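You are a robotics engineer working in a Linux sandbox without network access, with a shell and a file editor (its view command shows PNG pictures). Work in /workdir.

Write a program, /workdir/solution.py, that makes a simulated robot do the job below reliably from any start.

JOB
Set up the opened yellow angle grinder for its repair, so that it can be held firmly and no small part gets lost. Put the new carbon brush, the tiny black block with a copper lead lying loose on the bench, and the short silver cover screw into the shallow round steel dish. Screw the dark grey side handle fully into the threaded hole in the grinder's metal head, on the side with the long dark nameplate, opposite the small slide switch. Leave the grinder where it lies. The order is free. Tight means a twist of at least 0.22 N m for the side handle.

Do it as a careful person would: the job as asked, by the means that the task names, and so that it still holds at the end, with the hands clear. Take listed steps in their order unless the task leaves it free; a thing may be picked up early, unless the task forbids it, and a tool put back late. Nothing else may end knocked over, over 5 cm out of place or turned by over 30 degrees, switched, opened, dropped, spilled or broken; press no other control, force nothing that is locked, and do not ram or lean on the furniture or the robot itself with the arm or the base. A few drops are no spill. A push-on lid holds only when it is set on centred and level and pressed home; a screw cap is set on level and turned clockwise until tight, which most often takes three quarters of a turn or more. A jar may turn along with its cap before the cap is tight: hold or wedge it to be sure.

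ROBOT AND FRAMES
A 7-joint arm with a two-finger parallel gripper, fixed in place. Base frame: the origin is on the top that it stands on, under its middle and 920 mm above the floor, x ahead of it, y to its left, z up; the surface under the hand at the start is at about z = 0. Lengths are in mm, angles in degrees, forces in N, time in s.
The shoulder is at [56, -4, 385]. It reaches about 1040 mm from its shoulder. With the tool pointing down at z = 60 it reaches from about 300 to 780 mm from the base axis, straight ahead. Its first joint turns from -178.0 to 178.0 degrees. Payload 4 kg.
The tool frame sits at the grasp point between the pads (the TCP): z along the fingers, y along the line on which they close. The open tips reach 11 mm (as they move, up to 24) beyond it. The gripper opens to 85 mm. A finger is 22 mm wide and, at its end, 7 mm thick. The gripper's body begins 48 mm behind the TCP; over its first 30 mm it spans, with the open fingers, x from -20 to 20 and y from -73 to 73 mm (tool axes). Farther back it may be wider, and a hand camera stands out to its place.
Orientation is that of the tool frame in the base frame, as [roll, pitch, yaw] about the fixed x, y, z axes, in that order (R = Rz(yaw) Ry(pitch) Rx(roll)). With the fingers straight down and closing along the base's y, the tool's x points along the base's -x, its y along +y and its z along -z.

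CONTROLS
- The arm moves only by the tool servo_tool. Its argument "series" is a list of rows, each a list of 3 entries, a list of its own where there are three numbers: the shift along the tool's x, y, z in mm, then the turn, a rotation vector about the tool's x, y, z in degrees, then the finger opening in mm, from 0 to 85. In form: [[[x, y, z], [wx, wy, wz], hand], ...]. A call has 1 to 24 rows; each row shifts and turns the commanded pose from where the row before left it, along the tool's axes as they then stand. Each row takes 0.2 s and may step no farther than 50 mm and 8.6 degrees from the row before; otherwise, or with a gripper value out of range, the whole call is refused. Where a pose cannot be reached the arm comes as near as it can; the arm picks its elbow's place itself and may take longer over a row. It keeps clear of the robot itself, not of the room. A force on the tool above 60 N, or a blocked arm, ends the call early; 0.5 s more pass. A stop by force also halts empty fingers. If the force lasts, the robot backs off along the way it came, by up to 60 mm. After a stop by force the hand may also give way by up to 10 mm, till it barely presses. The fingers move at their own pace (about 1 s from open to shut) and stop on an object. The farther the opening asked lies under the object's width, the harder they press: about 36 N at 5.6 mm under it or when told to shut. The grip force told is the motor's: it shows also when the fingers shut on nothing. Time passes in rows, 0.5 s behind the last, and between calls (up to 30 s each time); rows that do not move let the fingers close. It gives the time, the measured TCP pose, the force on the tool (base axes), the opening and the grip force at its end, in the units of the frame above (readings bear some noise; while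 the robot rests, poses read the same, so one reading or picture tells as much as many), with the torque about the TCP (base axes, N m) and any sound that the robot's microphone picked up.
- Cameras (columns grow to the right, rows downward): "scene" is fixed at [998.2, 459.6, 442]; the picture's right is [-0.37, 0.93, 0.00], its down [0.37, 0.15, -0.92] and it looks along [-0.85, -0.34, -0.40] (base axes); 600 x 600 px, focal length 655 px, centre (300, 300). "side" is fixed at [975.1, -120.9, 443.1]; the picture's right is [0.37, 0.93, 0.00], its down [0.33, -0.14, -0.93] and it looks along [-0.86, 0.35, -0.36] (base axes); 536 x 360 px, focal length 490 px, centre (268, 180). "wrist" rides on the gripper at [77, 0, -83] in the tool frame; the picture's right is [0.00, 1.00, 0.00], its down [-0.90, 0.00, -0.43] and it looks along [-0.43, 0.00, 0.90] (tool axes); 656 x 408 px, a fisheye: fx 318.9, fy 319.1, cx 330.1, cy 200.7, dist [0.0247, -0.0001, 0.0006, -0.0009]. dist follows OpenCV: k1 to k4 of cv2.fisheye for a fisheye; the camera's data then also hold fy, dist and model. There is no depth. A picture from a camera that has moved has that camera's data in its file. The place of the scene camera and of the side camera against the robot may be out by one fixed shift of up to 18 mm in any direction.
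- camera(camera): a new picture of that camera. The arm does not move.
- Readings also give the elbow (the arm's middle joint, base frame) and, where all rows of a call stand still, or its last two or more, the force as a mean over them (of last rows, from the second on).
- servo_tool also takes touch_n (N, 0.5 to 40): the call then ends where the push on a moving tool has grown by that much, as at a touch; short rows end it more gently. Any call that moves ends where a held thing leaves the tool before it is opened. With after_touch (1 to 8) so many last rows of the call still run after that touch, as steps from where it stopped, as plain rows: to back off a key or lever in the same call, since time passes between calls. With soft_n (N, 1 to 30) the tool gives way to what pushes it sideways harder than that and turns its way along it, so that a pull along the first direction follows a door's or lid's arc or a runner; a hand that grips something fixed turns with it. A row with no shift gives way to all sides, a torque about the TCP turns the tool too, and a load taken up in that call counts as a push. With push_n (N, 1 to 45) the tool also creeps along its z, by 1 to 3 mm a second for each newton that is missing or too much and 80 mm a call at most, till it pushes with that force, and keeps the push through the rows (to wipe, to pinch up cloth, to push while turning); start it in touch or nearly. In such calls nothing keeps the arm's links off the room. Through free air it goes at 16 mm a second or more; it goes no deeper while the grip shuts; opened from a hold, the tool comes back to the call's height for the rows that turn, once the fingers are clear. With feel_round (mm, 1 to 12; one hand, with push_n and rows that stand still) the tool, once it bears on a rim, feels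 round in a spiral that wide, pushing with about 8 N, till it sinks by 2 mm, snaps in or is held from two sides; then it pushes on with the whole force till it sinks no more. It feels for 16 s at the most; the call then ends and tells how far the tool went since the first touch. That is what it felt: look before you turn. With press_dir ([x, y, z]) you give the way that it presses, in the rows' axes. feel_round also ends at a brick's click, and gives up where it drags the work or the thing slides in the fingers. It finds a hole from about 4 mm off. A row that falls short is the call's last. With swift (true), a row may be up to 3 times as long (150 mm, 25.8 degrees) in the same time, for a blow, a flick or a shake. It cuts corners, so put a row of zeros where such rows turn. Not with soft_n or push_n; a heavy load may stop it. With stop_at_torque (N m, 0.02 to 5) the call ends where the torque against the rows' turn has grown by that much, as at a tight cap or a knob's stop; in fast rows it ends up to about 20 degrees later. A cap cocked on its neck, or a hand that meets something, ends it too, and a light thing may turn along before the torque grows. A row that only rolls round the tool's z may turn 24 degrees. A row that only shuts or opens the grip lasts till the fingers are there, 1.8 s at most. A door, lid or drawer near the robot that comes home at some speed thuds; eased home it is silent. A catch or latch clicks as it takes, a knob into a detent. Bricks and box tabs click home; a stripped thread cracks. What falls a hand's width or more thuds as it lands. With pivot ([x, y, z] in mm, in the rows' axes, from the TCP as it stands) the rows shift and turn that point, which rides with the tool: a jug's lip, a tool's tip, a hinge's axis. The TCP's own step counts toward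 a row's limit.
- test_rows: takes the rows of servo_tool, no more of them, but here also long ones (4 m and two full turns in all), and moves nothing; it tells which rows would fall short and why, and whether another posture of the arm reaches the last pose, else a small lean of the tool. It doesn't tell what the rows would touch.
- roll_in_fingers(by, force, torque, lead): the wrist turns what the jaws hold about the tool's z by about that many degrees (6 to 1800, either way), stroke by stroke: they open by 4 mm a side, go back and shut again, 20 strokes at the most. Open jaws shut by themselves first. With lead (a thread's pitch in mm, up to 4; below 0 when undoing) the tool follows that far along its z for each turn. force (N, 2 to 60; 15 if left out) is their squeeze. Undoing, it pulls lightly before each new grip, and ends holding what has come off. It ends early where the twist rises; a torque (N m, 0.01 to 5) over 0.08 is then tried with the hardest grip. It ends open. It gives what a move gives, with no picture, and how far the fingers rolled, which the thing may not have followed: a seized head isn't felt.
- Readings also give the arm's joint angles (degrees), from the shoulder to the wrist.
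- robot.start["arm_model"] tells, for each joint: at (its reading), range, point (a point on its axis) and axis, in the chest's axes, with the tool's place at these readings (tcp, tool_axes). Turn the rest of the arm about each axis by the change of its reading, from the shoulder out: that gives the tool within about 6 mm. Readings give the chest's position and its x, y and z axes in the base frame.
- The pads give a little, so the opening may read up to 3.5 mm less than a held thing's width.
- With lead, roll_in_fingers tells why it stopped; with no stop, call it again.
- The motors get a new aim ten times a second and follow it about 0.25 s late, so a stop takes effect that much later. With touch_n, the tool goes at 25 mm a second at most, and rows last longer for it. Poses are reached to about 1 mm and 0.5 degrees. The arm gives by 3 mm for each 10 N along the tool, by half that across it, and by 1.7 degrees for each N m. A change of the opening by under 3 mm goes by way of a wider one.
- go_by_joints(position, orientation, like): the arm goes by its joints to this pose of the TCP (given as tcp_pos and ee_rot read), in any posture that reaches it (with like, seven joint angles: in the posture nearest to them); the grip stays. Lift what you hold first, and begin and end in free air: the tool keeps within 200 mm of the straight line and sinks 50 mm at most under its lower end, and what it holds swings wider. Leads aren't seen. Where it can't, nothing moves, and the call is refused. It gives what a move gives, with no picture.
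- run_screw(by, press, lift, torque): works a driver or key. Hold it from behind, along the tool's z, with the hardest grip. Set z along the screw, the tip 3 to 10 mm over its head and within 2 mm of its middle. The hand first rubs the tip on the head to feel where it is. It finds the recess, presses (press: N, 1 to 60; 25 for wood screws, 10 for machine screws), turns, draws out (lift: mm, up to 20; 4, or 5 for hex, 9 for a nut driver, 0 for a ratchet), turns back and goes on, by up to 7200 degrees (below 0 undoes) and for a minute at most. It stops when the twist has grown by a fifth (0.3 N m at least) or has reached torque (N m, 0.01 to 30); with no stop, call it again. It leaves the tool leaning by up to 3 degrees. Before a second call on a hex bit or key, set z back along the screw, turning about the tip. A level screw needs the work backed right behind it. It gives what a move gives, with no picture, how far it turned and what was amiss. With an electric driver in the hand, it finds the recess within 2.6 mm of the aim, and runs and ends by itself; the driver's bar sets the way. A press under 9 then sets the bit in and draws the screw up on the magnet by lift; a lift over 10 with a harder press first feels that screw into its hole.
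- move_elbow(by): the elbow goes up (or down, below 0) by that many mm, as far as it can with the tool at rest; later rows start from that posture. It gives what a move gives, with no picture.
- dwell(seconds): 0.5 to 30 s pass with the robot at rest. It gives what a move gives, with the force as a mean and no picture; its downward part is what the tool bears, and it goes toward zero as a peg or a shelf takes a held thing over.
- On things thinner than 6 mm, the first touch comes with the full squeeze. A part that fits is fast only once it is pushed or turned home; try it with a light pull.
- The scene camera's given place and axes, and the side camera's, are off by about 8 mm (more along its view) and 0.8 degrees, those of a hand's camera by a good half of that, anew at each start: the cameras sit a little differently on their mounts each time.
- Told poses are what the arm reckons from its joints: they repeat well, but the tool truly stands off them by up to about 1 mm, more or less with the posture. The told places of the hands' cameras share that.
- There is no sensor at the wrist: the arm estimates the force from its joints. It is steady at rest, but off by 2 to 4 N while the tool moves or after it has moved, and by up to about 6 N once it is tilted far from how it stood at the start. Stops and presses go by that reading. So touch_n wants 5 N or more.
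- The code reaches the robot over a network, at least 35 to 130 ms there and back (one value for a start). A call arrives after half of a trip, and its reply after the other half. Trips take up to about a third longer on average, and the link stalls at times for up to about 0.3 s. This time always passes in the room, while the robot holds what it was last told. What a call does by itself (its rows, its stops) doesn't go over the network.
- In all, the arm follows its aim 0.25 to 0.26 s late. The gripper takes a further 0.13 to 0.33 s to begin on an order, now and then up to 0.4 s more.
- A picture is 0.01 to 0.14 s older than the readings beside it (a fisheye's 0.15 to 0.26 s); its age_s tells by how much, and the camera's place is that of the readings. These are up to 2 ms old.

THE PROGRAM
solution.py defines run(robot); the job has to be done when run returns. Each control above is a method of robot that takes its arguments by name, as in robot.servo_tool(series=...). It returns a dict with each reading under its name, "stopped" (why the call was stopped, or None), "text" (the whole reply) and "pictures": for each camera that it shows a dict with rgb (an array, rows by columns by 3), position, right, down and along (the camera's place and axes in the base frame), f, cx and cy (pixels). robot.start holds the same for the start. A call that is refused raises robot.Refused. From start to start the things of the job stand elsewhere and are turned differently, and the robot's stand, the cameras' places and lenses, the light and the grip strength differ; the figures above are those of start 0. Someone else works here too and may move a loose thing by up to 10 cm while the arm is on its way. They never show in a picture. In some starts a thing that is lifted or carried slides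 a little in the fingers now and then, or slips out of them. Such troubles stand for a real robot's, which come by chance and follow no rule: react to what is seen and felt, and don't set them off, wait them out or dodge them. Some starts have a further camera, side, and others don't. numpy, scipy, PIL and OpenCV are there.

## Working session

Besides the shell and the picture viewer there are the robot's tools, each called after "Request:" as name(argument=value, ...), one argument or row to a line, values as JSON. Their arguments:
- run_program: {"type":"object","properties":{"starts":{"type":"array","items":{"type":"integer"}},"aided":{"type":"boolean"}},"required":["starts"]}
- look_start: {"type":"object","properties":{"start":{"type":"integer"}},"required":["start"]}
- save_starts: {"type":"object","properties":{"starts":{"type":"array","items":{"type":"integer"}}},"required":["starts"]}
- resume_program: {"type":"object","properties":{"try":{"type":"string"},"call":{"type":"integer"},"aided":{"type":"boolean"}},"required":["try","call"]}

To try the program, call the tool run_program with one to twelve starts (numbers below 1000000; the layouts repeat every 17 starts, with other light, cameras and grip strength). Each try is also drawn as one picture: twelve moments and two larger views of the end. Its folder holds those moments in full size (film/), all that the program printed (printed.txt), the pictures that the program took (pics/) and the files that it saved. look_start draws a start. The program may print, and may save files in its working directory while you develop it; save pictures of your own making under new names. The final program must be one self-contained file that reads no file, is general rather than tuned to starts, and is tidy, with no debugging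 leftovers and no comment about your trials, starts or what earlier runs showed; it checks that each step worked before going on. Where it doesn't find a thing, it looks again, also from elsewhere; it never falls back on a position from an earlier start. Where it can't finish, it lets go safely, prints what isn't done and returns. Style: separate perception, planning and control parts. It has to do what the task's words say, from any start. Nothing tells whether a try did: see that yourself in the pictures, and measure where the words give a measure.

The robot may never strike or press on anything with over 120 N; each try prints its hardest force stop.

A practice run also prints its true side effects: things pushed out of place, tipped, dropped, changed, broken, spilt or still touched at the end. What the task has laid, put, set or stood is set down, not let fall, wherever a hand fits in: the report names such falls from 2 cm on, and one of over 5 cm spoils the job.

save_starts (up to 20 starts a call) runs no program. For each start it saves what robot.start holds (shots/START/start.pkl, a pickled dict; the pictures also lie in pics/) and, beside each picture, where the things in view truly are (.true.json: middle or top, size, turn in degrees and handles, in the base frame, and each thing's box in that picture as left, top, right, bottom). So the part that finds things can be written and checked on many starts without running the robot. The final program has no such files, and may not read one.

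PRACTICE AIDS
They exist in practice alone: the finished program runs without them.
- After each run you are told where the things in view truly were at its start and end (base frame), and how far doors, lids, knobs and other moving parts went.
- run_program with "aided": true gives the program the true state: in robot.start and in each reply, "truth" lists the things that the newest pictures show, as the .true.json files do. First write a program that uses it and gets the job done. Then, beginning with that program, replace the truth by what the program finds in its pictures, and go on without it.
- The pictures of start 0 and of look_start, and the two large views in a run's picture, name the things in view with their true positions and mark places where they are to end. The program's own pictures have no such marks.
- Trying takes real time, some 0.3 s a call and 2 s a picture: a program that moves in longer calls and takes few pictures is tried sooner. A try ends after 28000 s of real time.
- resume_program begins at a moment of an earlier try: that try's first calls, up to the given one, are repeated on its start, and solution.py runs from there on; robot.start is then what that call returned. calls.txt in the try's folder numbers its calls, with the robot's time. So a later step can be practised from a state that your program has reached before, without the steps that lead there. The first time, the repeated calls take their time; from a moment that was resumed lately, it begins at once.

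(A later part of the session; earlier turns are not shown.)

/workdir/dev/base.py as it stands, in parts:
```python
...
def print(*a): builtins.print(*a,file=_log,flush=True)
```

```bash
cd /workdir && cut -c1-170 runs/021_start116/calls.txt | sed -n 1,150p
```

```text
1 7.7 s go_by_joints
2 9.5 s servo_tool
3 9.5 s camera
4 12.6 s servo_tool
5 12.7 s camera
6 15.8 s servo_tool
7 15.9 s camera
8 19.0 s servo_tool
9 19.1 s camera
10 23.1 s servo_tool
11 23.1 s camera
12 27.9 s servo_tool
13 27.9 s camera
14 32.7 s servo_tool
15 32.7 s camera
16 35.4 s servo_tool
17 35.5 s camera
18 40.6 s servo_tool
19 40.7 s camera
20 53.0 s servo_tool
21 53.0 s camera
22 61.3 s servo_tool
23 61.4 s camera
24 68.3 s servo_tool
25 68.4 s camera
26 70.5 s servo_tool
27 70.6 s camera
28 72.7 s servo_tool
29 72.8 s camera
30 78.2 s servo_tool
31 82.8 s servo_tool
32 82.8 s camera
33 85.6 s servo_tool
34 88.0 s servo_tool
35 88.8 s servo_tool
36 90.1 s servo_tool
37 95.3 s servo_tool
38 95.3 s camera
39 98.1 s servo_tool
40 100.4 s servo_tool
41 101.2 s servo_tool
42 102.3 s servo_tool
43 104.0 s servo_tool
44 105.8 s servo_tool
45 108.0 s servo_tool
46 108.0 s camera
47 110.2 s servo_tool
48 110.2 s camera
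49 112.4 s servo_tool
50 112.4 s camera
51 114.6 s servo_tool
52 114.6 s camera
53 116.8 s servo_tool
54 116.9 s camera
55 119.0 s servo_tool
56 119.3 s camera
57 124.1 s servo_tool
58 128.8 s servo_tool
59 128.9 s camera
60 131.6 s servo_tool
61 134.2 s servo_tool
62 134.9 s servo_tool
63 136.2 s servo_tool
64 140.8 s servo_tool
65 140.8 s camera
66 143.6 s servo_tool
67 146.2 s servo_tool
68 147.0 s servo_tool
69 148.6 s servo_tool
70 150.3 s servo_tool
71 152.1 s servo_tool
72 154.3 s servo_tool
73 154.3 s camera
74 156.5 s servo_tool
75 156.6 s camera
76 158.7 s servo_tool
77 158.8 s camera
78 163.5 s servo_tool
79 163.6 s camera
80 169.2 s servo_tool
81 171.3 s servo_tool
82 176.3 s servo_tool
83 176.3 s camera
84 178.3 s servo_tool
85 178.3 s camera
86 183.8 s servo_tool
87 184.5 s servo_tool
88 184.6 s camera
89 189.1 s servo_tool
90 192.9 s servo_tool
91 192.9 s camera
92 197.0 s servo_tool
93 198.8 s servo_tool
94 204.3 s servo_tool
95 206.8 s servo_tool
96 211.7 s servo_tool
97 213.5 s servo_tool
98 213.6 s camera
99 215.7 s servo_tool
100 215.8 s camera
101 217.7 s servo_tool
102 217.7 s camera
103 223.8 s servo_tool
104 226.1 s servo_tool
105 230.4 s servo_tool
106 233.9 s servo_tool
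107 235.3 s servo_tool
108 237.0 s servo_tool
109 238.3 s servo_tool
110 240.7 s servo_tool
111 240.7 s camera
112 246.3 s servo_tool
113 248.5 s servo_tool
114 253.4 s servo_tool
115 253.4 s camera
116 255.4 s servo_tool
117 255.4 s camera
118 260.9 s servo_tool
119 261.6 s servo_tool
120 261.6 s camera
121 266.0 s servo_tool
122 269.7 s servo_tool
123 269.8 s camera
124 273.9 s servo_tool
125 275.7 s servo_tool
126 281.0 s servo_tool
127 283.6 s servo_tool
128 288.5 s servo_tool
129 290.3 s servo_tool
130 290.3 s camera
131 292.4 s servo_tool
132 292.5 s camera
133 294.4 s servo_tool
134 294.5 s camera
135 296.9 s servo_tool
136 298.1 s servo_tool
137 299.2 s servo_tool
138 300.4 s servo_tool
139 301.5 s servo_tool
140 302.6 s servo_tool
141 303.8 s servo_tool
142 304.9 s servo_tool
143 306.1 s servo_tool
144 307.2 s servo_tool
145 308.3 s servo_tool
146 309.5 s servo_tool
147 310.6 s servo_tool
148 311.7 s servo_tool
149 312.9 s servo_tool
150 312.9 s test_rows
```

```bash
cd /workdir && grep -n "^def \|^class \|^# " solution.py | sed -n 1,200p; for s in 111 112 113 114 115 116 117 118 119 120 121 122; do echo $s $(ls runs/021_start$s/pics/*wrist.png | xargs -n1 basename | cut -c1-3 | tr '\n' ' '); done
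```

```text
16:# ------------------------------------------------------------------ geometry
21:class Failure(Exception):
25:class OutOfReach(Failure):
29:class Hopeless(Failure):
33:def unit(v):
37:def wrap(angle, period=360.0):
41:def turn(rotvec):
45:def rotvec(matrix):
49:def level(angle):
54:def heading(v):
58:def at_height(p, z):
62:def apart(p, q):
67:def frame_along(axis):
74:class Pose:
106:def lying(p, angle):
111:def raised(pose, z):
114:# ------------------------------------------------------- perception: cameras
117:class HandCamera:
130:def told_pose(picture):
135:class View:
195:class Grid:
233:class Plan(Grid):
242:def peak_offset(before, peak, after):
247:def match_grain(first, second, reach):
271:def barest_spot(views, spots):
278:def robust_step(misfit, spread, noise):
290:def calibrate(camera, views, spot):
313:# ------------------------------------------- perception: small parts and dish
321:def warmth(log):
326:def ramp(value, bad, good):
330:def rings(centre, radii):
335:def strips(centre, radii, offsets):
340:def long_axis(points):
344:class BenchMap(Grid):
386:class Sighting:
393:class Brush:
418:class Screw:
441:def find_part(kind, bench, odds):
452:def still_lies(kind, sighting, view):
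456:def find_dish(view):
479:def things_in_dish(views, dish):
492:# --------------------------------------------- perception: grinder and handle
507:def yellowness(plan, camera):
512:def match_shape(plan, angles, profile, colour, nose, nose_colour):
529:def search_plan(view, height, scale):
533:def find_grinder(view):
544:def patch(pose, xs, ys):
549:def housing_midline(plan, yellow, collar):
566:def refine_grinder(view, collar):
583:def switch_side(view, collar):
591:def nameplate_length(view, collar, side):
600:def bore_contrast(view, centres, outward):
615:def find_hole(views, guess, reach):
625:def find_handle(view, near=None):
639:def stud_contrast(view, handle):
646:def handle_outline(view, pose):
667:def place_held_handle(view, guess):
682:def fit_held_handle(view, guess):
704:def advance_seen(before, after, hole):
714:# ------------------------------------------------------------------ planning
727:def azimuth(p):
731:def around_base(bearing, radius, z=0):
735:def hand(angle, lean=0):
740:def wrist_twist(pose):
744:def in_reach(pose):
749:def shares(length, angle, step):
754:def line(start, goal, step):
760:def arc(start, goal, step):
771:def hop(start, goal, height, step):
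777:def viewpoint(camera, eye, angle, lean):
782:def looking_down(camera, target, height, angle=None):
793:def survey_poses(radius):
798:def circling_poses(camera, spot):
808:def hole_viewpoints(camera, hole, out, up, lean, sideways):
813:class Obstacles:
839:def pinch_pose(part, bench, obstacles):
856:def over_dish(dish, side):
867:def handle_grip(handle):
876:def turning_grip(squeeze):
882:def stud_at(hole, held, depth, roll=0):
887:# ------------------------------------------------------------ control: the arm
890:class Arm:
1015:# ------------------------------------------------ control: looking for things
1018:class Scout:
1182:# ------------------------------------------------------------ control: the job
1188:def is_tight(twists):
1194:class Stowing:
1260:class Mounting:
1475:def persevere(step, attempts=6):
1491:def stand_clear(arm):
1499:def run(robot):
111 000 004 006 009 011 015 018 021 023 026 029 032 035 037 039 043 052 062 064 066 069 071 073 077 085 094 096 099 101 106 109 112 116 124 127 129 145 147 149 180 184 193 195 351 353 355
112 000 004 007 009 012 014 017 019 022 025 028 031 034 036 038 042 052 062 064 067 069 071 074 078 086 096 098 100 103 108 110 113 117 125 128 130 160 165 174 176 335 337 339
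113 000 004 007 009 012 014 017 019 022 025 028 031 034 036 038 043 052 062 064 067 069 071 074 078 085 095 097 099 102 107 109 112 116 124 127 129 159 164 173 175 333 335 337
114 000 004 007 009 012 016 019 022 024 027 030 033 036 038 040 043 047 050 052 055 057 061 063 066 070 078 088 090 092 094 097 099 103 111 120 122 124 127 132 134 137 141 149 151 153 184 188 197 199 356 358 360
115 000 004 007 009 012 016 019 022 024 027 030 032 035 038 040 042 046 059 061 063 066 068 071 073 076 078 081 083 086 088 096 103 112 115 117 119 121 123 127 134 143 145 147 150 154 157 160 164 172 174 176 205 209 218 220 375 377 379
116 000 004 006 009 011 014 016 019 021 024 027 030 033 035 037 041 049 059 061 064 066 068 071 075 082 092 094 096 099 104 106 109 113 121 124 126 136 141 143 147 150 159 161 163 193 197 206 208 363 365 367
117 000 004 007 009 012 016 019 022 024 027 030 033 036 038 040 044 053 063 065 067 070 072 074 078 086 095 097 100 102 107 110 113 117 125 128 130 159 164 173 175 332 334 336
118 000 004 007 009 012 016 019 022 024 027 030 033 036 038 040 044 054 064 067 069 071 074 076 080 089 098 100 103 106 111 113 117 120 129 131 133 164 168 177 179 337 339 341
119 000 004 007 009 012 014 017 020 022 025 028 031 034 036 038 043 052 062 064 067 069 071 074 078 085 095 097 099 102 107 109 112 116 124 127 129 159 164 173 175 332 334 336
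120 000 004 007 009 012 016 019 022 024 027 030 033 036 038 040 046 055 065 067 069 072 074 076 080 088 097 099 102 104 109 111 115 118 127 129 131 162 166 175 177 333 336 338
121 000 004 007 009 012 016 019 022 024 027 030 033 036 038 040 044 057 059 061 065 069 072 076 078 082 091 100 102 105 107 109 111 115 123 132 134 137 139 144 146 150 153 162 164 166 196 200 209 211 367 369 371
122 000 004 007 009 012 016 019 022 024 027 030 033 036 038 040 045 054 064 066 068 071 073 075 079 088 097 100 102 104 109 111 115 118 127 129 131 145 148 150 180 184 193 195 352 354 356
```

```bash
cd /workdir && sed -n 1015,1514p solution.py
```

```text
# ------------------------------------------------ control: looking for things


class Scout:
    """Takes the camera to where things are, and keeps their last known places."""

    def __init__(self, arm):
        self.arm, self.camera = arm, arm.camera
        self.collar = self.switch_side = self.dish = self.handle = None
        self.overview = self.bench = self.first_bench = None

    def get_bearings(self):
        """Look over the bench, calibrate the camera on it, and find the tall things."""
        for radius in (430, 500):
            views = self._survey(radius)
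            spot = barest_spot(views, [around_base(a, radius) for a in range(-60, 61, 5)])
            close = self._circle(spot)
            if len(close) > 2 and calibrate(self.camera, views + close, spot):
                break
            self.camera.error = np.zeros(6)
        else:
            raise Hopeless("the hand camera could not be calibrated")
        self.camera.bench_warmth = np.median(
            [warmth(Plan(view, lying(spot, 0), 120, 3).log) for view in close])
        self.overview = views + close
        self.bench = self.first_bench = BenchMap(self.overview, spot, 330)
        self.locate_grinder()
        with suppress(Hopeless):
            self.locate_handle()

    @property
    def obstacles(self):
        return Obstacles(self.collar, self.dish, self.handle)

    def _survey(self, radius):
        poses = survey_poses(radius)
        if azimuth(self.arm.pose.p) > 0:
            poses.reverse()
        self.arm.unfold(poses[0])
        return self._tour(poses)

    def _circle(self, spot):
        return self._tour(circling_poses(self.camera, spot))

    def _tour(self, poses):
        views = []
        for pose in poses:
            with suppress(OutOfReach):
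                views.append(self.arm.look_from(pose))
        return views

    def _guesses(self, last, detect):
        """The last known place or else what the overview shows, then what new overviews show."""
        if last is not None:
            yield last
        at_hand = [self.overview] if last is None else []
        for views in chain(at_hand, map(self._survey, (380, 560, 470))):
            found = sorted(map(detect, views), key=lambda pair: -pair[0])
            yield from (guess for score, guess in found[:3] if score > 0.3)

    def _search(self, name, last, detect, confirm):
        """Take a close look at one guess after the other, till one is confirmed."""
        for guess in self._guesses(last, detect):
            with suppress(OutOfReach):
                result = confirm(guess)
                if result:
                    return result
        raise Hopeless(f"the {name} was not found")

    def locate_dish(self):
        """Find the dish, and return the view that shows it."""
        def confirm(guess):
            view = self.arm.look_from(looking_down(self.camera, guess, 270))
            score, dish = find_dish(view)
            return (dish, view) if score > 0.4 else None

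        self.dish, view = self._search("dish", self.dish, find_dish, confirm)
        return view

    def look_into_dish(self):
        for _ in range(3):
            views = [self.locate_dish()]
            pose = looking_down(self.camera, self.dish, 210)
            views += [self.arm.look_from(pose.moved([0, y, 0]), 0) for y in (-50, 50)]
            if apart(find_dish(views[-1])[1], self.dish) < 5:
                return things_in_dish(views, self.dish)
        raise Failure("the dish did not stay in place")

    def locate_grinder(self):
        def confirm(collar):
            for _ in range(4):
                outward = azimuth(collar.p)
                across = outward + wrap(heading(collar.axis) + 90 - outward, 180)
                view = self.arm.look_from(
                    looking_down(self.camera, collar.point([-30, 0, 0]), 290, across))
                score, rough = find_grinder(view)
                if score < 0.3:
                    break
                exact = refine_grinder(view, rough)
                collar = exact or rough
                if exact and apart(exact.point([-30, 0, 0]), view.pose.p) < 15:
                    return exact, switch_side(view, exact)
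            return None

        self.collar, self.switch_side = self._search("grinder", self.collar, find_grinder, confirm)

    def follow_grinder(self, pose):
        """Where a pose that is fixed to the grinder has got to since the last look."""
        before = self.collar
        self.locate_grinder()
        return self.collar @ before.inverse() @ pose

    def locate_hole(self):
        """The threaded hole on the nameplate's side, with x pointing into it."""
        for out, up in (65, 115), (85, 130):
            self.locate_grinder()
            for side in (-self.switch_side, self.switch_side):
                guess = self.collar.moved(HOLE_FROM_COLLAR * [1, side, 1], [0, 0, -90 * side])
                first, second = hole_viewpoints(self.camera, guess, out, up, 33, (-35, 35))
                views = [self.arm.look_from(first), self.arm.look_from(second, 0)]
                if min(nameplate_length(view, self.collar, side) for view in views) < 45:
                    continue
                hole, contrast = find_hole(views, guess, (5, 6, 4))
                if contrast > 0.25:
                    return hole
                break
        raise Hopeless("the threaded hole was not found")

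    def locate_handle(self):
        def confirm(guess):
            for _ in range(3):
                view = self.arm.look_from(looking_down(self.camera, guess.p, 260))
                before, (score, guess) = guess, find_handle(view, find_handle(view)[1])
                if apart(before.p, guess.p) < 40:
                    return guess if score > 0.4 and stud_contrast(view, guess) > 0.55 else None
            return None

        self.handle = self._search("side handle", self.handle, find_handle, confirm)

    def _bench_maps(self, places):
        """New maps round the given places; without any, the map at hand, then the whole bench."""
        if not places:
            yield self.bench
            centre = self.bench.frame.p
            others = [around_base(*polar) for polar in product(range(-30, 76, 35), (400, 560))]
            places = [centre] + sorted(others, key=lambda place: apart(place, centre))
        for place in places:
            views = self._circle(at_height(place, 0))
            if len(views) > 2:
                self.bench = BenchMap(views, place, 220)
                yield self.bench

    def locate_part(self, kind, places):
        """Find a small part. The places, if any, begin with the one where it was last seen."""
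        def odds(spot):
            if self.obstacles.cover(spot) or apart(spot, self.dish) < DISH_RIM_RADIUS:
                return 0
            elsewhere = places and apart(spot, places[0]) > 25
            return 0.35 if elsewhere and self.first_bench.clutter(spot) > 0.5 else 1

        for bench in self._bench_maps(places):
            sighting = find_part(kind, bench, odds)
            if sighting:
                return sighting
        raise Hopeless(f"the {kind.name} was not found")


# ------------------------------------------------------------ control: the job

TIGHT = 0.22
TWIST_BIAS = 0.25  # what the arm may read without any load, in N m


def is_tight(twists):
    """Whether the last readings are surely above a tight twist: the fewer, the higher."""
    return any(np.mean(twists[-count:]) > factor * TIGHT
               for count, factor in ((1, 3.5), (2, 2.3), (9, 1.3)))


class Stowing:
    """Puts one small part into the dish."""

    def __init__(self, arm, scout, kind, side):
        self.arm, self.scout, self.kind, self.side = arm, scout, kind, side
        self.title = f"putting the {kind.name} into the dish"
        self.taken_at = self.there_before = None
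        self.likely_places = []

    def attempt(self):
        if not self._has_arrived():
            self._pick()
            self._place()
            if not self._has_arrived():
                raise Failure("it is not seen in the dish")

    def recover(self):
        """Lay a held part back where it was taken, and get the hand clear."""
        if self.arm.holding:
            self.arm.go(self.taken_at.shifted(30 * UP))
            self.arm.lower(self.taken_at.p[2])
        self.arm.withdraw()

    def _has_arrived(self):
        """Whether the dish holds something that it didn't hold at the first look."""
        things = self.scout.look_into_dish()
        if self.there_before is None:
            self.there_before = things
        return any(all(apart(thing, old) > 22 for old in self.there_before) for thing in things)

    def _pick(self):
        arm, scout = self.arm, self.scout
        sighting = scout.locate_part(self.kind, self.likely_places)
        self.likely_places = list(np.linspace(sighting.pose.p, scout.dish, 3))
        pinch = pinch_pose(sighting.pose, scout.bench, scout.obstacles)
        arm.opening = PINCH_OPENING
        arm.go(pinch.shifted(45 * UP))
        if not still_lies(self.kind, sighting, arm.look()):
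            raise Failure("it was gone when the hand came")
        arm.touch_down(TIP_REACH)
        arm.move(arm.aim.shifted(2 * UP))
        self.taken_at = arm.aim
        arm.set_fingers(0)
        if not self.kind.widths[0] < arm.width < self.kind.widths[1]:
            arm.set_fingers(PINCH_OPENING)
            raise Failure("the fingers missed it")

    def _place(self):
        arm, scout = self.arm, self.scout
        for _ in range(4):
            goal = over_dish(scout.dish, self.side)
            arm.go(goal, scout.obstacles.carrying_height(arm.pose, goal), step=25)
            if not self.arm.holding:
                raise Failure("it slipped out of the fingers")
            score, dish = find_dish(arm.look())
            if score < 0.4:
                scout.locate_dish()
            elif apart(dish, scout.dish) > 8:
                scout.dish = dish
            else:
                arm.touch_down(self.taken_at.p[2] + DISH_FLOOR_HEIGHT)
                arm.move(arm.aim.shifted(UP))
                return arm.withdraw()
        raise Failure("the dish did not stay in place")


class Mounting:
    """Screws the side handle into the grinder's head."""

    title = "screwing in the side handle"
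    PITCH = 1.25
    LEAST_RUN_IN, MOST_RUN_IN = 810, 1800
    PECKS = ((0, 0), (0, 0.9), (0, -0.9), (0.9, 0), (-0.9, 0), (0, 1.8), (0, -1.8),
             (1, 1), (-1, -1), (-1, 1), (1, -1))

    def __init__(self, arm, scout):
        self.arm, self.scout = arm, scout
        self.hole = self.held = self.taken_at = None
        self.depth, self.roll, self.swing = None, 0.0, (0, 0)
        self.threaded, self.run_in, self.squeeze = False, 0.0, 0.0
        self.free_strokes = {}

    def attempt(self):
        if not self.threaded:
            self.hole = self.scout.locate_hole()
            self._pick()
            self._insert()
            self._let_go()
        self.hole = self.scout.follow_grinder(self.hole)
        self._straddle_handle()
        twist = self._tighten()
        self._let_go()
        if self.run_in < self.LEAST_RUN_IN:
            raise Failure("the handle went stiff before it was fully in")
        print(f"The handle ran in {self.run_in / 360:.1f} turns and took {twist:.2f} N m.")

    def recover(self):
        """Let go of a threaded handle; lay a loose one back where it was taken."""
        arm = self.arm
        if self.arm.holding and not self.threaded:
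            self._back_out()
            arm.go(self.taken_at.shifted(50 * UP) @ self.held.inverse(), step=25)
            arm.lower(arm.aim.p[2] - 54)
        self._let_go()

    def _pick(self):
        arm, scout = self.arm, self.scout
        scout.locate_handle()
        grip = handle_grip(scout.handle)
        arm.opening = KNOB_OPENING
        arm.go(grip.shifted(60 * UP))
        score, handle = find_handle(arm.look(), scout.handle)
        if score < 0.3 or apart(handle.p, scout.handle.p) > 8:
            raise Failure("the handle was gone when the hand came")
        arm.opening = BARREL_OPENING
        arm.reach_down(grip.p[2])
        self.taken_at, self.held, self.depth = scout.handle, grip.inverse() @ scout.handle, None
        self._grip(25, 37)

    def _grip(self, least, most):
        self.arm.set_fingers(0)
        if not least < self.arm.width < most:
            self.threaded = self.threaded and self.arm.holding
            self.arm.set_fingers(KNOB_OPENING)
            raise Failure("the fingers missed the handle")
        self.squeeze = self.arm.squeeze

    def _insert(self):
        """Find the hole with the stud, and start the thread."""
        self.arm.go(self._viewpoints()[0], step=25)
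        entries = 0
        for y, z in self.PECKS:
            seen = self._aim()
            self.hole = seen.moved([0, y, z])
            self._slide_to(-7)
            if not self._push(6):
                if self._thread_takes():
                    return
                entries += 1
            self._back_out()
            self.hole = seen
            if entries == 2:
                raise Failure("the thread did not take")
        raise Failure("the stud did not go into the hole")

    def _viewpoints(self):
        """Poses that show the hole from three sides, with the stud well short of the head."""
        poses = hole_viewpoints(self.arm.camera, self.hole, 28, 102, 12, (-40, 40, 0))
        gap = -self.hole.local((poses[0] @ self.held).point([STUD_TIP, 0, 0]))[0]
        return [pose.shifted(min(gap - 20, 0) * self.hole.axis) for pose in poses]

    def _aim(self):
        """Measure the handle and the hole in the same posture, so that the errors cancel."""
        views = [self.arm.look_from(pose, 0) for pose in self._viewpoints()]
        if not self.arm.holding:
            raise Failure("the handle slipped out of the fingers")
        tool = views[-1].tool
        handle, fit = fit_held_handle(views[-1], tool @ self.held)
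        if fit < 0.55:
            raise Failure("the handle is not clearly seen in the fingers")
        self.held = tool.inverse() @ Pose(handle.p, frame_along(handle.axis))
        if abs(np.degrees(np.arcsin(handle.axis[2]))) > 15:
            raise Failure("the handle has tipped too far in the fingers")
        hole, contrast = find_hole(views, self.hole, (5, 6, 2.5))
        if contrast < 0.25:
            raise Failure("the hole was lost from sight")
        return hole

    def _tool(self):
        return stud_at(self.hole, self.held, self.depth, self.roll)

    def _slide_to(self, depth):
        self.depth = depth
        self.arm.move(self._tool(), step=4, rest=2)

    def _roll_to(self, roll, in_thread=False):
        """Swing the hand about the stud."""
        by = roll - self.roll
        advance = self.PITCH * by / 360 * in_thread
        path = [stud_at(self.hole, self.held, self.depth + advance * t, self.roll + by * t)
                for t in shares(0, abs(by), 1)]
        self.depth, self.roll = self.depth + advance, roll
        self.arm.follow(path)

    def _back_out(self):
        if self.depth is not None:
            if self.roll:
                self._roll_to(self.swing[0] - 3)
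            self._slide_to(-14)
            self._roll_to(0)
            self.depth = None

    def _resistance(self):
        """The push against the stud, from the force reading and from the arm's give."""
        lag = (self.arm.aim.p - self.arm.pose.p) @ self.hole.axis
        return 1.5 * lag - self.arm.force @ self.hole.axis

    def _push(self, limit):
        """Inch forward to that depth; True if the stud comes to bear on something before."""
        arm, felt = self.arm, []
        while self.depth < limit:
            if self.depth < -1:
                tip = self.hole.local((arm.pose @ self.held).point([STUD_TIP, 0, 0]))
                arm.aim = arm.aim.shifted(self.hole.R @ (tip * [0, 0.5, 0.5]))
            self._slide_to(self.depth + 1)
            felt.append(self._resistance())
            if len(felt) > 3 and felt[-1] > np.median(felt[:7]) + 3.5:
                return True
        return False

    def _widest_swing(self):
        def limit(sign):
            for angle in (45, 35, 25, 15):
                if self.arm.can_follow([stud_at(self.hole, self.held, self.depth, sign * roll)
                                        for roll in range(5, angle + 6, 5)]):
                    return sign * angle
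            return 0

        swing = limit(-1), limit(1)
        if np.ptp(swing) < 30:
            raise Failure("the arm can't swing about the hole")
        return swing

    def _thread_takes(self):
        """Turn the stud under a light push; it has taken if the grinder follows a light pull."""
        self._slide_to(4)
        self.swing = self._widest_swing()
        self._roll_to(self.swing[0])
        self._push(14)
        self._roll_to(self.swing[1], in_thread=True)
        self._slide_to(self.depth)
        pushed, pressed, before = self.depth, self._resistance(), self.arm.look()
        while self.depth > pushed - 9 and self._resistance() > pressed - 10:
            self._slide_to(self.depth - 1.5)
        facing_camera = self.hole.moved(rotation=[self.roll, 0, 0])
        came_out = -advance_seen(before, self.arm.look(), facing_camera)
        self.threaded = self.arm.holding and abs(came_out) < 1.5
        if self.threaded:
            self._slide_to(pushed - 2.5)
        return self.threaded

    def _twist(self):
        """The twist against the turn, from the torque reading and from the arm's give."""
        lag = rotvec(self.arm.aim.R @ self.arm.pose.R.T) @ self.hole.axis
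        return (lag / 1.7 - self.arm.torque @ self.hole.axis) / 2

    def _tighten(self):
        """Turn stroke by stroke till it is tight. Returns the twist beyond that of free strokes."""
        self.swing = self._widest_swing()
        strokes = self.free_strokes.setdefault(self.swing, [])
        rolls, excess = np.linspace(*self.swing, 10)[1:], [0] * 9
        while len(strokes) * np.ptp(self.swing) < self.MOST_RUN_IN:
            self.arm.set_fingers(KNOB_OPENING)
            self._roll_to(self.swing[0])
            self._grip(25, 48)
            twists = []
            idle = np.median(strokes[:8], 0) if len(strokes) > 2 else [TWIST_BIAS] * len(rolls)
            for roll, usual in zip(rolls, idle):
                self._roll_to(roll, in_thread=True)
                twists.append(self._twist())
                excess.append(twists[-1] - usual)
                self.run_in += (rolls[1] - rolls[0]) * (excess[-1] < TIGHT)
                if is_tight(excess):
                    return np.mean(excess[-2:])
            strokes.append(twists)
        raise Hopeless("the handle did not come tight")

    def _straddle_handle(self):
        """Set the open fingers round the threaded handle, wherever the grinder lies by now."""
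        self.hole = self.scout.follow_grinder(self.hole)
        self.held = turning_grip(self.squeeze).inverse()
        self.arm.opening = KNOB_OPENING
        self.arm.go(self._tool())

    def _let_go(self):
        self.arm.set_fingers(max(self.arm.opening, KNOB_OPENING))
        if self.roll:
            self._roll_to(0)
        self.arm.withdraw()


def persevere(step, attempts=6):
    """Try a step till it is done. Returns None, or the reason why it isn't."""
    for _ in range(attempts):
        try:
            return step.attempt()
        except Failure as failure:
            reason = failure
        try:
            step.recover()
        except Failure:
            step.recover()
        if isinstance(reason, Hopeless):
            break
    return reason


def stand_clear(arm):
    """Set down whatever is still held, if there is something under it, and lift the hand."""
    with suppress(Failure, arm.robot.Refused):
        if not arm.holding or arm.lower(TIP_REACH - 6):
            arm.withdraw()
            arm.rise(250)


def run(robot):
    arm = Arm(robot)
    scout = Scout(arm)
    steps = [Stowing(arm, scout, Brush, -1), Stowing(arm, scout, Screw, 1), Mounting(arm, scout)]
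    try:
        scout.get_bearings()
        while steps:
            reason, title = persevere(steps[0]), steps.pop(0).title
            print(f"Not done: {title} ({reason})." if reason else f"Done: {title}.")
        if len(scout.look_into_dish()) < 2:
            print("Not done: at the last look, the dish does not show both small parts.")
    except Exception as failure:
        for title in [step.title for step in steps] or ["the last look into the dish"]:
            print(f"Not done: {title} ({failure}).")
    finally:
        stand_clear(arm)
```

```bash
cd /workdir && rm -f dev/m.png && cat > dev/endsheet.py <<'E'
import cv2,glob,numpy as np
ims=[]
for s in range(111,123):
    f=sorted(glob.glob(f'runs/021_start{s}/pics/*wrist.png'))[-3]
    im=cv2.imread(f)
    c=im[200-130:200+130,330-130:330+130]
    c=cv2.resize(c,(400,400),interpolation=cv2.INTER_CUBIC)
    cv2.putText(c,str(s),(5,25),0,.8,(0,0,255),2)
    ims.append(c)
cv2.imwrite('dev/m.png',np.vstack([np.hstack(ims[i:i+4]) for i in range(0,12,4)]))
E
python3 dev/endsheet.py
```

```text
(no output)
```

View /workdir/dev/m.png

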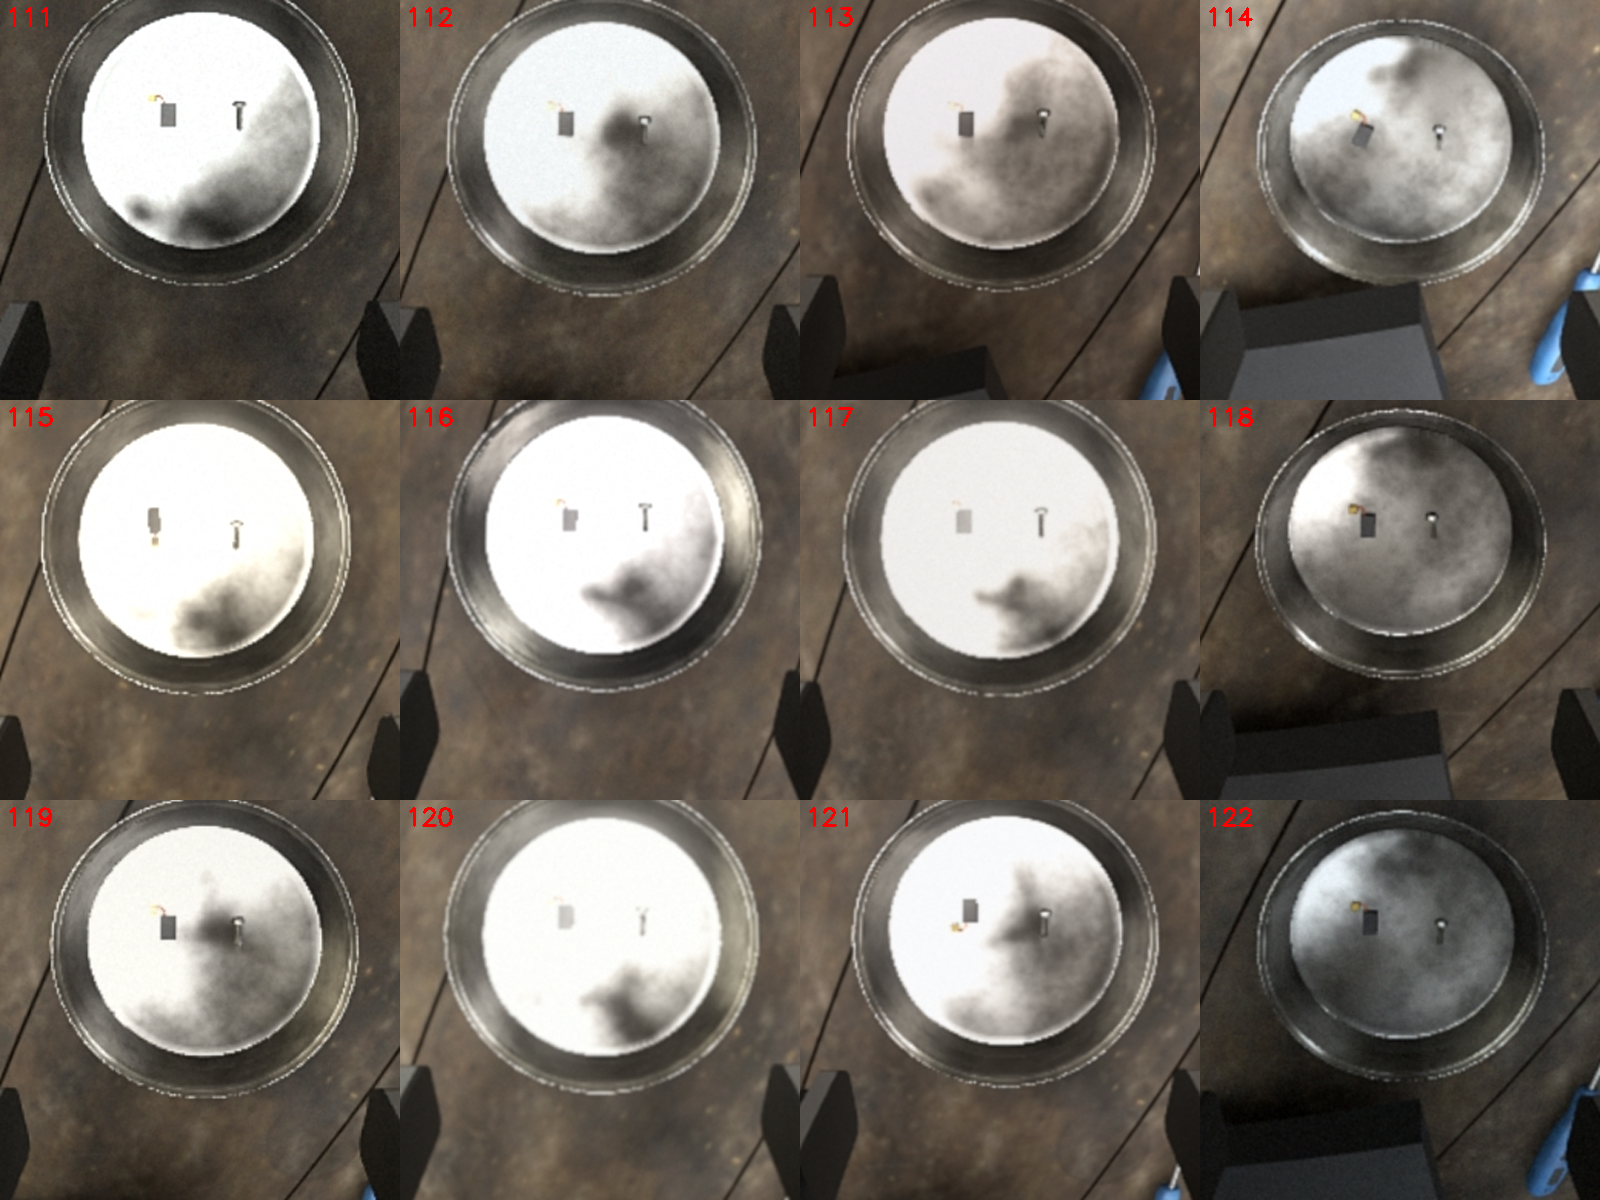

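```bash
cd /workdir && ls runs/021_start116/film && python3 -c "
import cv2,glob
for f in sorted(glob.glob('runs/021_start116/film/*.png')): print(f,cv2.imread(f).shape)
print(cv2.imread('runs/021_start116/film.png').shape)"; cat runs/021_start116/pics/363_wrist.json
```

```text
00_0s.png
01_33s.png
02_61s.png
03_95s.png
04_119s.png
05_152s.png
06_189s.png
07_246s.png
08_306s.png
09_380s.png
10_445s.png
11_549s.png
runs/021_start116/film/00_0s.png (400, 640, 3)
runs/021_start116/film/01_33s.png (400, 640, 3)
runs/021_start116/film/02_61s.png (400, 640, 3)
runs/021_start116/film/03_95s.png (400, 640, 3)
runs/021_start116/film/04_119s.png (400, 640, 3)
runs/021_start116/film/05_152s.png (400, 640, 3)
runs/021_start116/film/06_189s.png (400, 640, 3)
runs/021_start116/film/07_246s.png (400, 640, 3)
runs/021_start116/film/08_306s.png (400, 640, 3)
runs/021_start116/film/09_380s.png (400, 640, 3)
runs/021_start116/film/10_445s.png (400, 640, 3)
runs/021_start116/film/11_549s.png (400, 640, 3)
(1000, 1280, 3)
{"position": [334.6, 504.3, 272.3], "right": [0.8777, -0.4793, -0.0037], "down": [-0.4749, -0.8707, 0.1279], "along": [-0.0646, -0.1104, -0.9918], "f": 318.9, "cx": 330.1, "cy": 200.7, "fy": 319.1, "dist": [0.0247, -0.0001, 0.0006, -0.0009], "model": "fisheye", "age_s": 0.181}
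```

View /workdir/runs/021_start116/film.png

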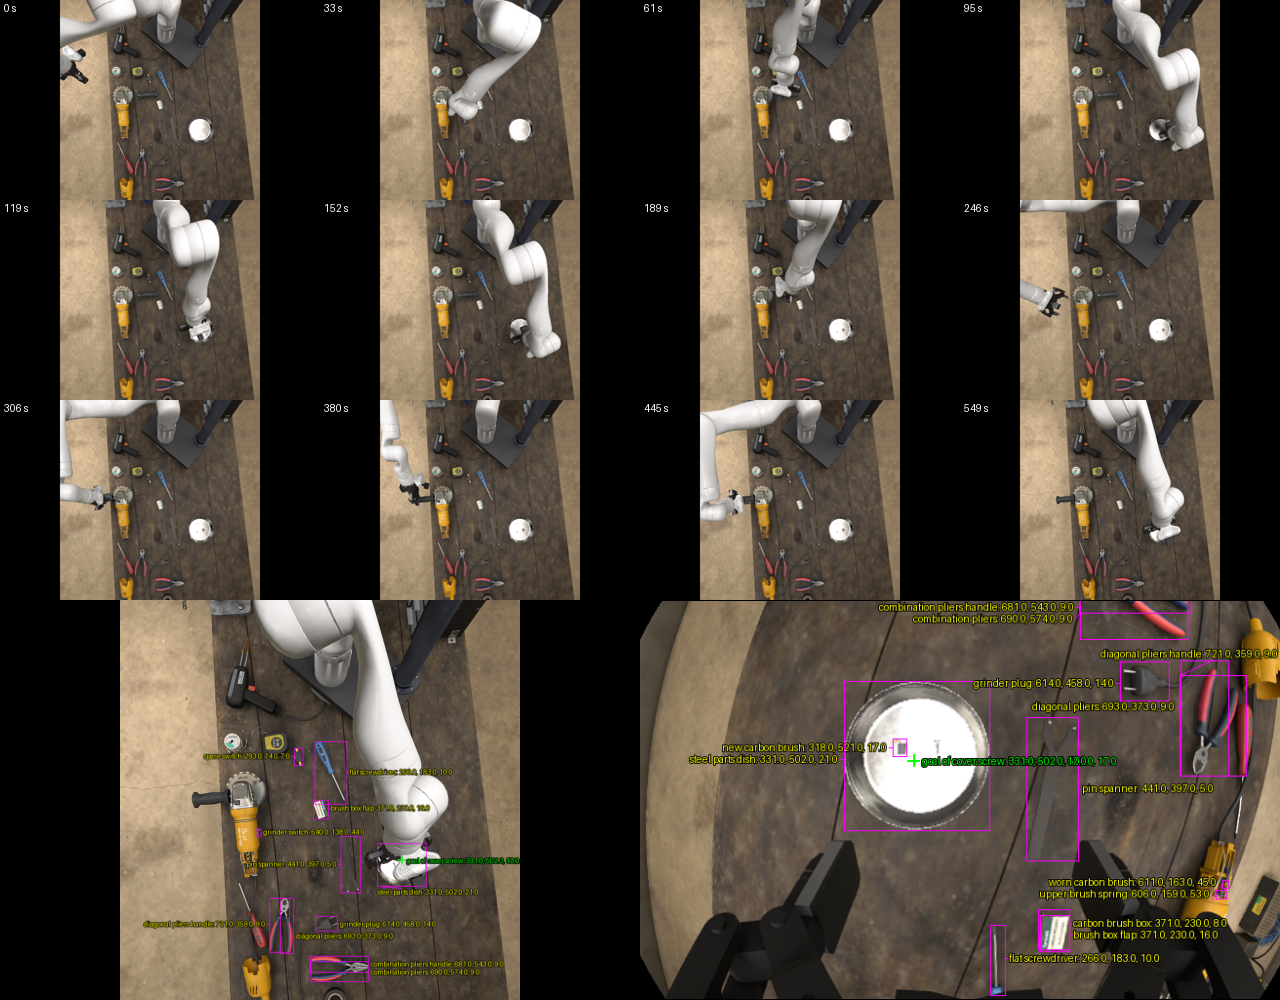

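```bash
cd /workdir && rm -f dev/m.png dev/m2.png && cat > dev/endsheet2.py <<'E'
import cv2,glob,numpy as np
ims=[]
for s in range(111,123):
    f=sorted(glob.glob(f'runs/021_start{s}/film/*.png'))[-1]
    im=cv2.imread(f)
    hsv=cv2.cvtColor(im,cv2.COLOR_BGR2HSV)
    m=((hsv[...,0]>12)&(hsv[...,0]<28)&(hsv[...,1]>170)&(hsv[...,2]>110)).astype(np.uint8)
    n,l,st,c=cv2.connectedComponentsWithStats(m)
    k=1+np.argmax(st[1:,4]);x,y=c[k].astype(int)
    p=cv2.copyMakeBorder(im,100,100,100,100,0)
    cr=p[y+100-95:y+100+95,x+100-95:x+100+95]
    cr=cv2.resize(cr,(400,400),interpolation=cv2.INTER_CUBIC)
    cv2.putText(cr,str(s),(5,25),0,.8,(0,0,255),2)
    ims.append(cr)
cv2.imwrite('dev/m.png',np.vstack([np.hstack(ims[i:i+4]) for i in range(0,12,4)]))
def row(s,ns):
    o=[]
    for n in ns:
        im=cv2.resize(cv2.imread(f'runs/021_start{s}/pics/{n:03d}_wrist.png'),(492,306),interpolation=cv2.INTER_AREA)
        im=(255*(im/255.)**.75).astype(np.uint8)
        cv2.putText(im,f'{s}:{n}',(5,25),0,.8,(0,0,255),2);o.append(im)
    return np.hstack(o)
cv2.imwrite('dev/m2.png',np.vstack([row(114,[43,47,70,78]),row(115,[46,59,61,96]),row(121,[44,57,59,82]),row(116,[113,126,150,163])]))
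E
python3 dev/endsheet2.py; for s in 114 115 121; do echo == $s; sed -n 28,125p runs/021_start$s/calls.txt | awk '{printf "%s:%s:%s ", $1,$2,substr($4,1,3)}'; echo; done
```

```text
== 114
28:77.1:cam 29:79.3:ser 30:79.4:cam 31:82.8:ser 32:82.9:cam 33:87.7:ser 34:88.7:ser 35:88.8:cam 36:93.9:ser 37:94.0:cam 38:96.8:ser 39:96.9:cam 40:102.2:ser 41:102.3:cam 42:107.5:ser 43:107.5:cam 44:113.0:ser 45:114.7:ser 46:114.8:cam 47:117.6:ser 48:117.7:cam 49:123.1:ser 50:123.1:cam 51:128.8:ser 52:133.6:ser 53:133.7:cam 54:136.5:ser 55:139.2:ser 56:139.9:ser 57:141.3:ser 58:146.7:ser 59:148.5:ser 60:148.6:cam 61:151.5:ser 62:153.4:ser 63:154.2:ser 64:155.3:ser 65:157.1:ser 66:158.9:ser 67:161.8:ser 68:161.9:cam 69:164.3:ser 70:164.4:cam 71:166.6:ser 72:166.6:cam 73:168.8:ser 74:168.9:cam 75:171.4:ser 76:171.4:cam 77:173.6:ser 78:173.7:cam 79:178.4:ser 80:182.9:ser 81:183.0:cam 82:185.8:ser 83:188.2:ser 84:189.0:ser 85:190.3:ser 86:195.7:ser 87:196.7:ser 88:196.8:cam 89:199.7:ser 90:201.9:ser 91:202.7:ser 92:203.9:ser 93:205.7:ser 94:207.4:ser 95:209.4:ser 96:209.5:cam 97:211.9:ser 98:212.0:cam 99:214.2:ser 100:214.2:cam 101:219.8:ser 102:219.9:cam 103:225.6:ser 104:227.7:ser 105:233.1:ser 106:233.2:cam 107:235.2:ser 108:235.2:cam 109:240.7:ser 110:242.1:ser 111:242.2:cam 112:246.8:ser 113:250.6:ser 114:250.7:cam 115:254.8:ser 116:256.2:ser 117:261.6:ser 118:263.9:ser 119:269.1:ser 120:270.9:ser 121:271.0:cam 122:273.2:ser 123:273.2:cam 124:275.2:ser 125:275.3:cam 
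== 115
28:76.2:cam 29:78.5:ser 30:78.6:cam 31:80.8:ser 32:80.8:cam 33:86.0:ser 34:90.8:ser 35:90.9:cam 36:93.7:ser 37:96.0:ser 38:96.8:ser 39:98.1:ser 40:102.3:ser 41:103.4:ser 42:104.6:ser 43:106.5:ser 44:109.7:ser 45:109.8:cam 46:112.1:ser 47:112.2:cam 48:114.3:ser 49:114.4:cam 50:118.0:ser 51:118.1:cam 52:122.8:ser 53:122.9:cam 54:127.7:ser 55:127.8:cam 56:130.6:ser 57:130.6:cam 58:135.8:ser 59:135.9:cam 60:141.1:ser 61:141.2:cam 62:146.1:ser 63:146.1:cam 64:150.9:ser 65:151.0:cam 66:153.8:ser 67:153.8:cam 68:159.2:ser 69:159.3:cam 70:163.9:ser 71:165.1:ser 72:176.1:go_ 73:178.3:ser 74:182.8:ser 75:182.9:cam 76:185.7:ser 77:188.1:ser 78:188.9:ser 79:190.4:ser 80:194.0:ser 81:194.1:cam 82:196.9:ser 83:199.0:ser 84:199.8:ser 85:201.0:ser 86:202.7:ser 87:204.5:ser 88:206.7:ser 89:206.8:cam 90:209.0:ser 91:209.0:cam 92:211.2:ser 93:211.3:cam 94:213.5:ser 95:213.6:cam 96:215.8:ser 97:215.9:cam 98:218.1:ser 99:218.1:cam 100:223.1:ser 101:227.9:ser 102:227.9:cam 103:230.7:ser 104:233.4:ser 105:234.2:ser 106:235.7:ser 107:240.7:ser 108:240.8:cam 109:243.6:ser 110:245.7:ser 111:246.4:ser 112:247.9:ser 113:249.7:ser 114:251.6:ser 115:253.8:ser 116:253.9:cam 117:256.1:ser 118:256.1:cam 119:258.3:ser 120:258.4:cam 121:263.5:ser 122:263.6:cam 123:269.3:ser 124:271.5:ser 125:276.3:ser 
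== 121
28:77.3:cam 29:79.5:ser 30:79.6:cam 31:85.0:ser 32:89.8:ser 33:89.9:cam 34:92.7:ser 35:95.2:ser 36:96.0:ser 37:97.4:ser 38:98.8:ser 39:100.0:ser 40:101.2:ser 41:103.2:ser 42:108.4:ser 43:108.5:cam 44:110.9:ser 45:111.0:cam 46:113.2:ser 47:113.3:cam 48:117.1:ser 49:118.1:ser 50:118.2:cam 51:123.0:ser 52:124.2:ser 53:124.3:cam 54:129.1:ser 55:130.1:ser 56:130.2:cam 57:133.0:ser 58:134.0:ser 59:134.1:cam 60:139.5:ser 61:139.6:cam 62:143.6:ser 63:148.4:ser 64:148.5:cam 65:151.3:ser 66:153.9:ser 67:154.7:ser 68:156.1:ser 69:161.5:ser 70:163.1:ser 71:163.2:cam 72:166.1:ser 73:168.5:ser 74:169.3:ser 75:170.5:ser 76:172.3:ser 77:174.1:ser 78:176.1:ser 79:176.3:cam 80:178.5:ser 81:178.6:cam 82:180.8:ser 83:180.9:cam 84:183.1:ser 85:183.2:cam 86:185.5:ser 87:185.6:cam 88:187.8:ser 89:187.8:cam 90:193.5:ser 91:198.3:ser 92:198.4:cam 93:201.2:ser 94:203.7:ser 95:204.5:ser 96:205.9:ser 97:211.2:ser 98:212.0:ser 99:212.1:cam 100:215.0:ser 101:217.7:ser 102:218.5:ser 103:219.7:ser 104:221.5:ser 105:223.3:ser 106:225.3:ser 107:225.3:cam 108:227.6:ser 109:227.7:cam 110:229.9:ser 111:230.0:cam 112:235.2:ser 113:235.2:cam 114:240.9:ser 115:243.1:ser 116:248.5:ser 117:248.6:cam 118:250.6:ser 119:250.7:cam 120:256.2:ser 121:257.6:ser 122:257.7:cam 123:262.5:ser 124:266.3:ser 125:266.4:cam 
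```

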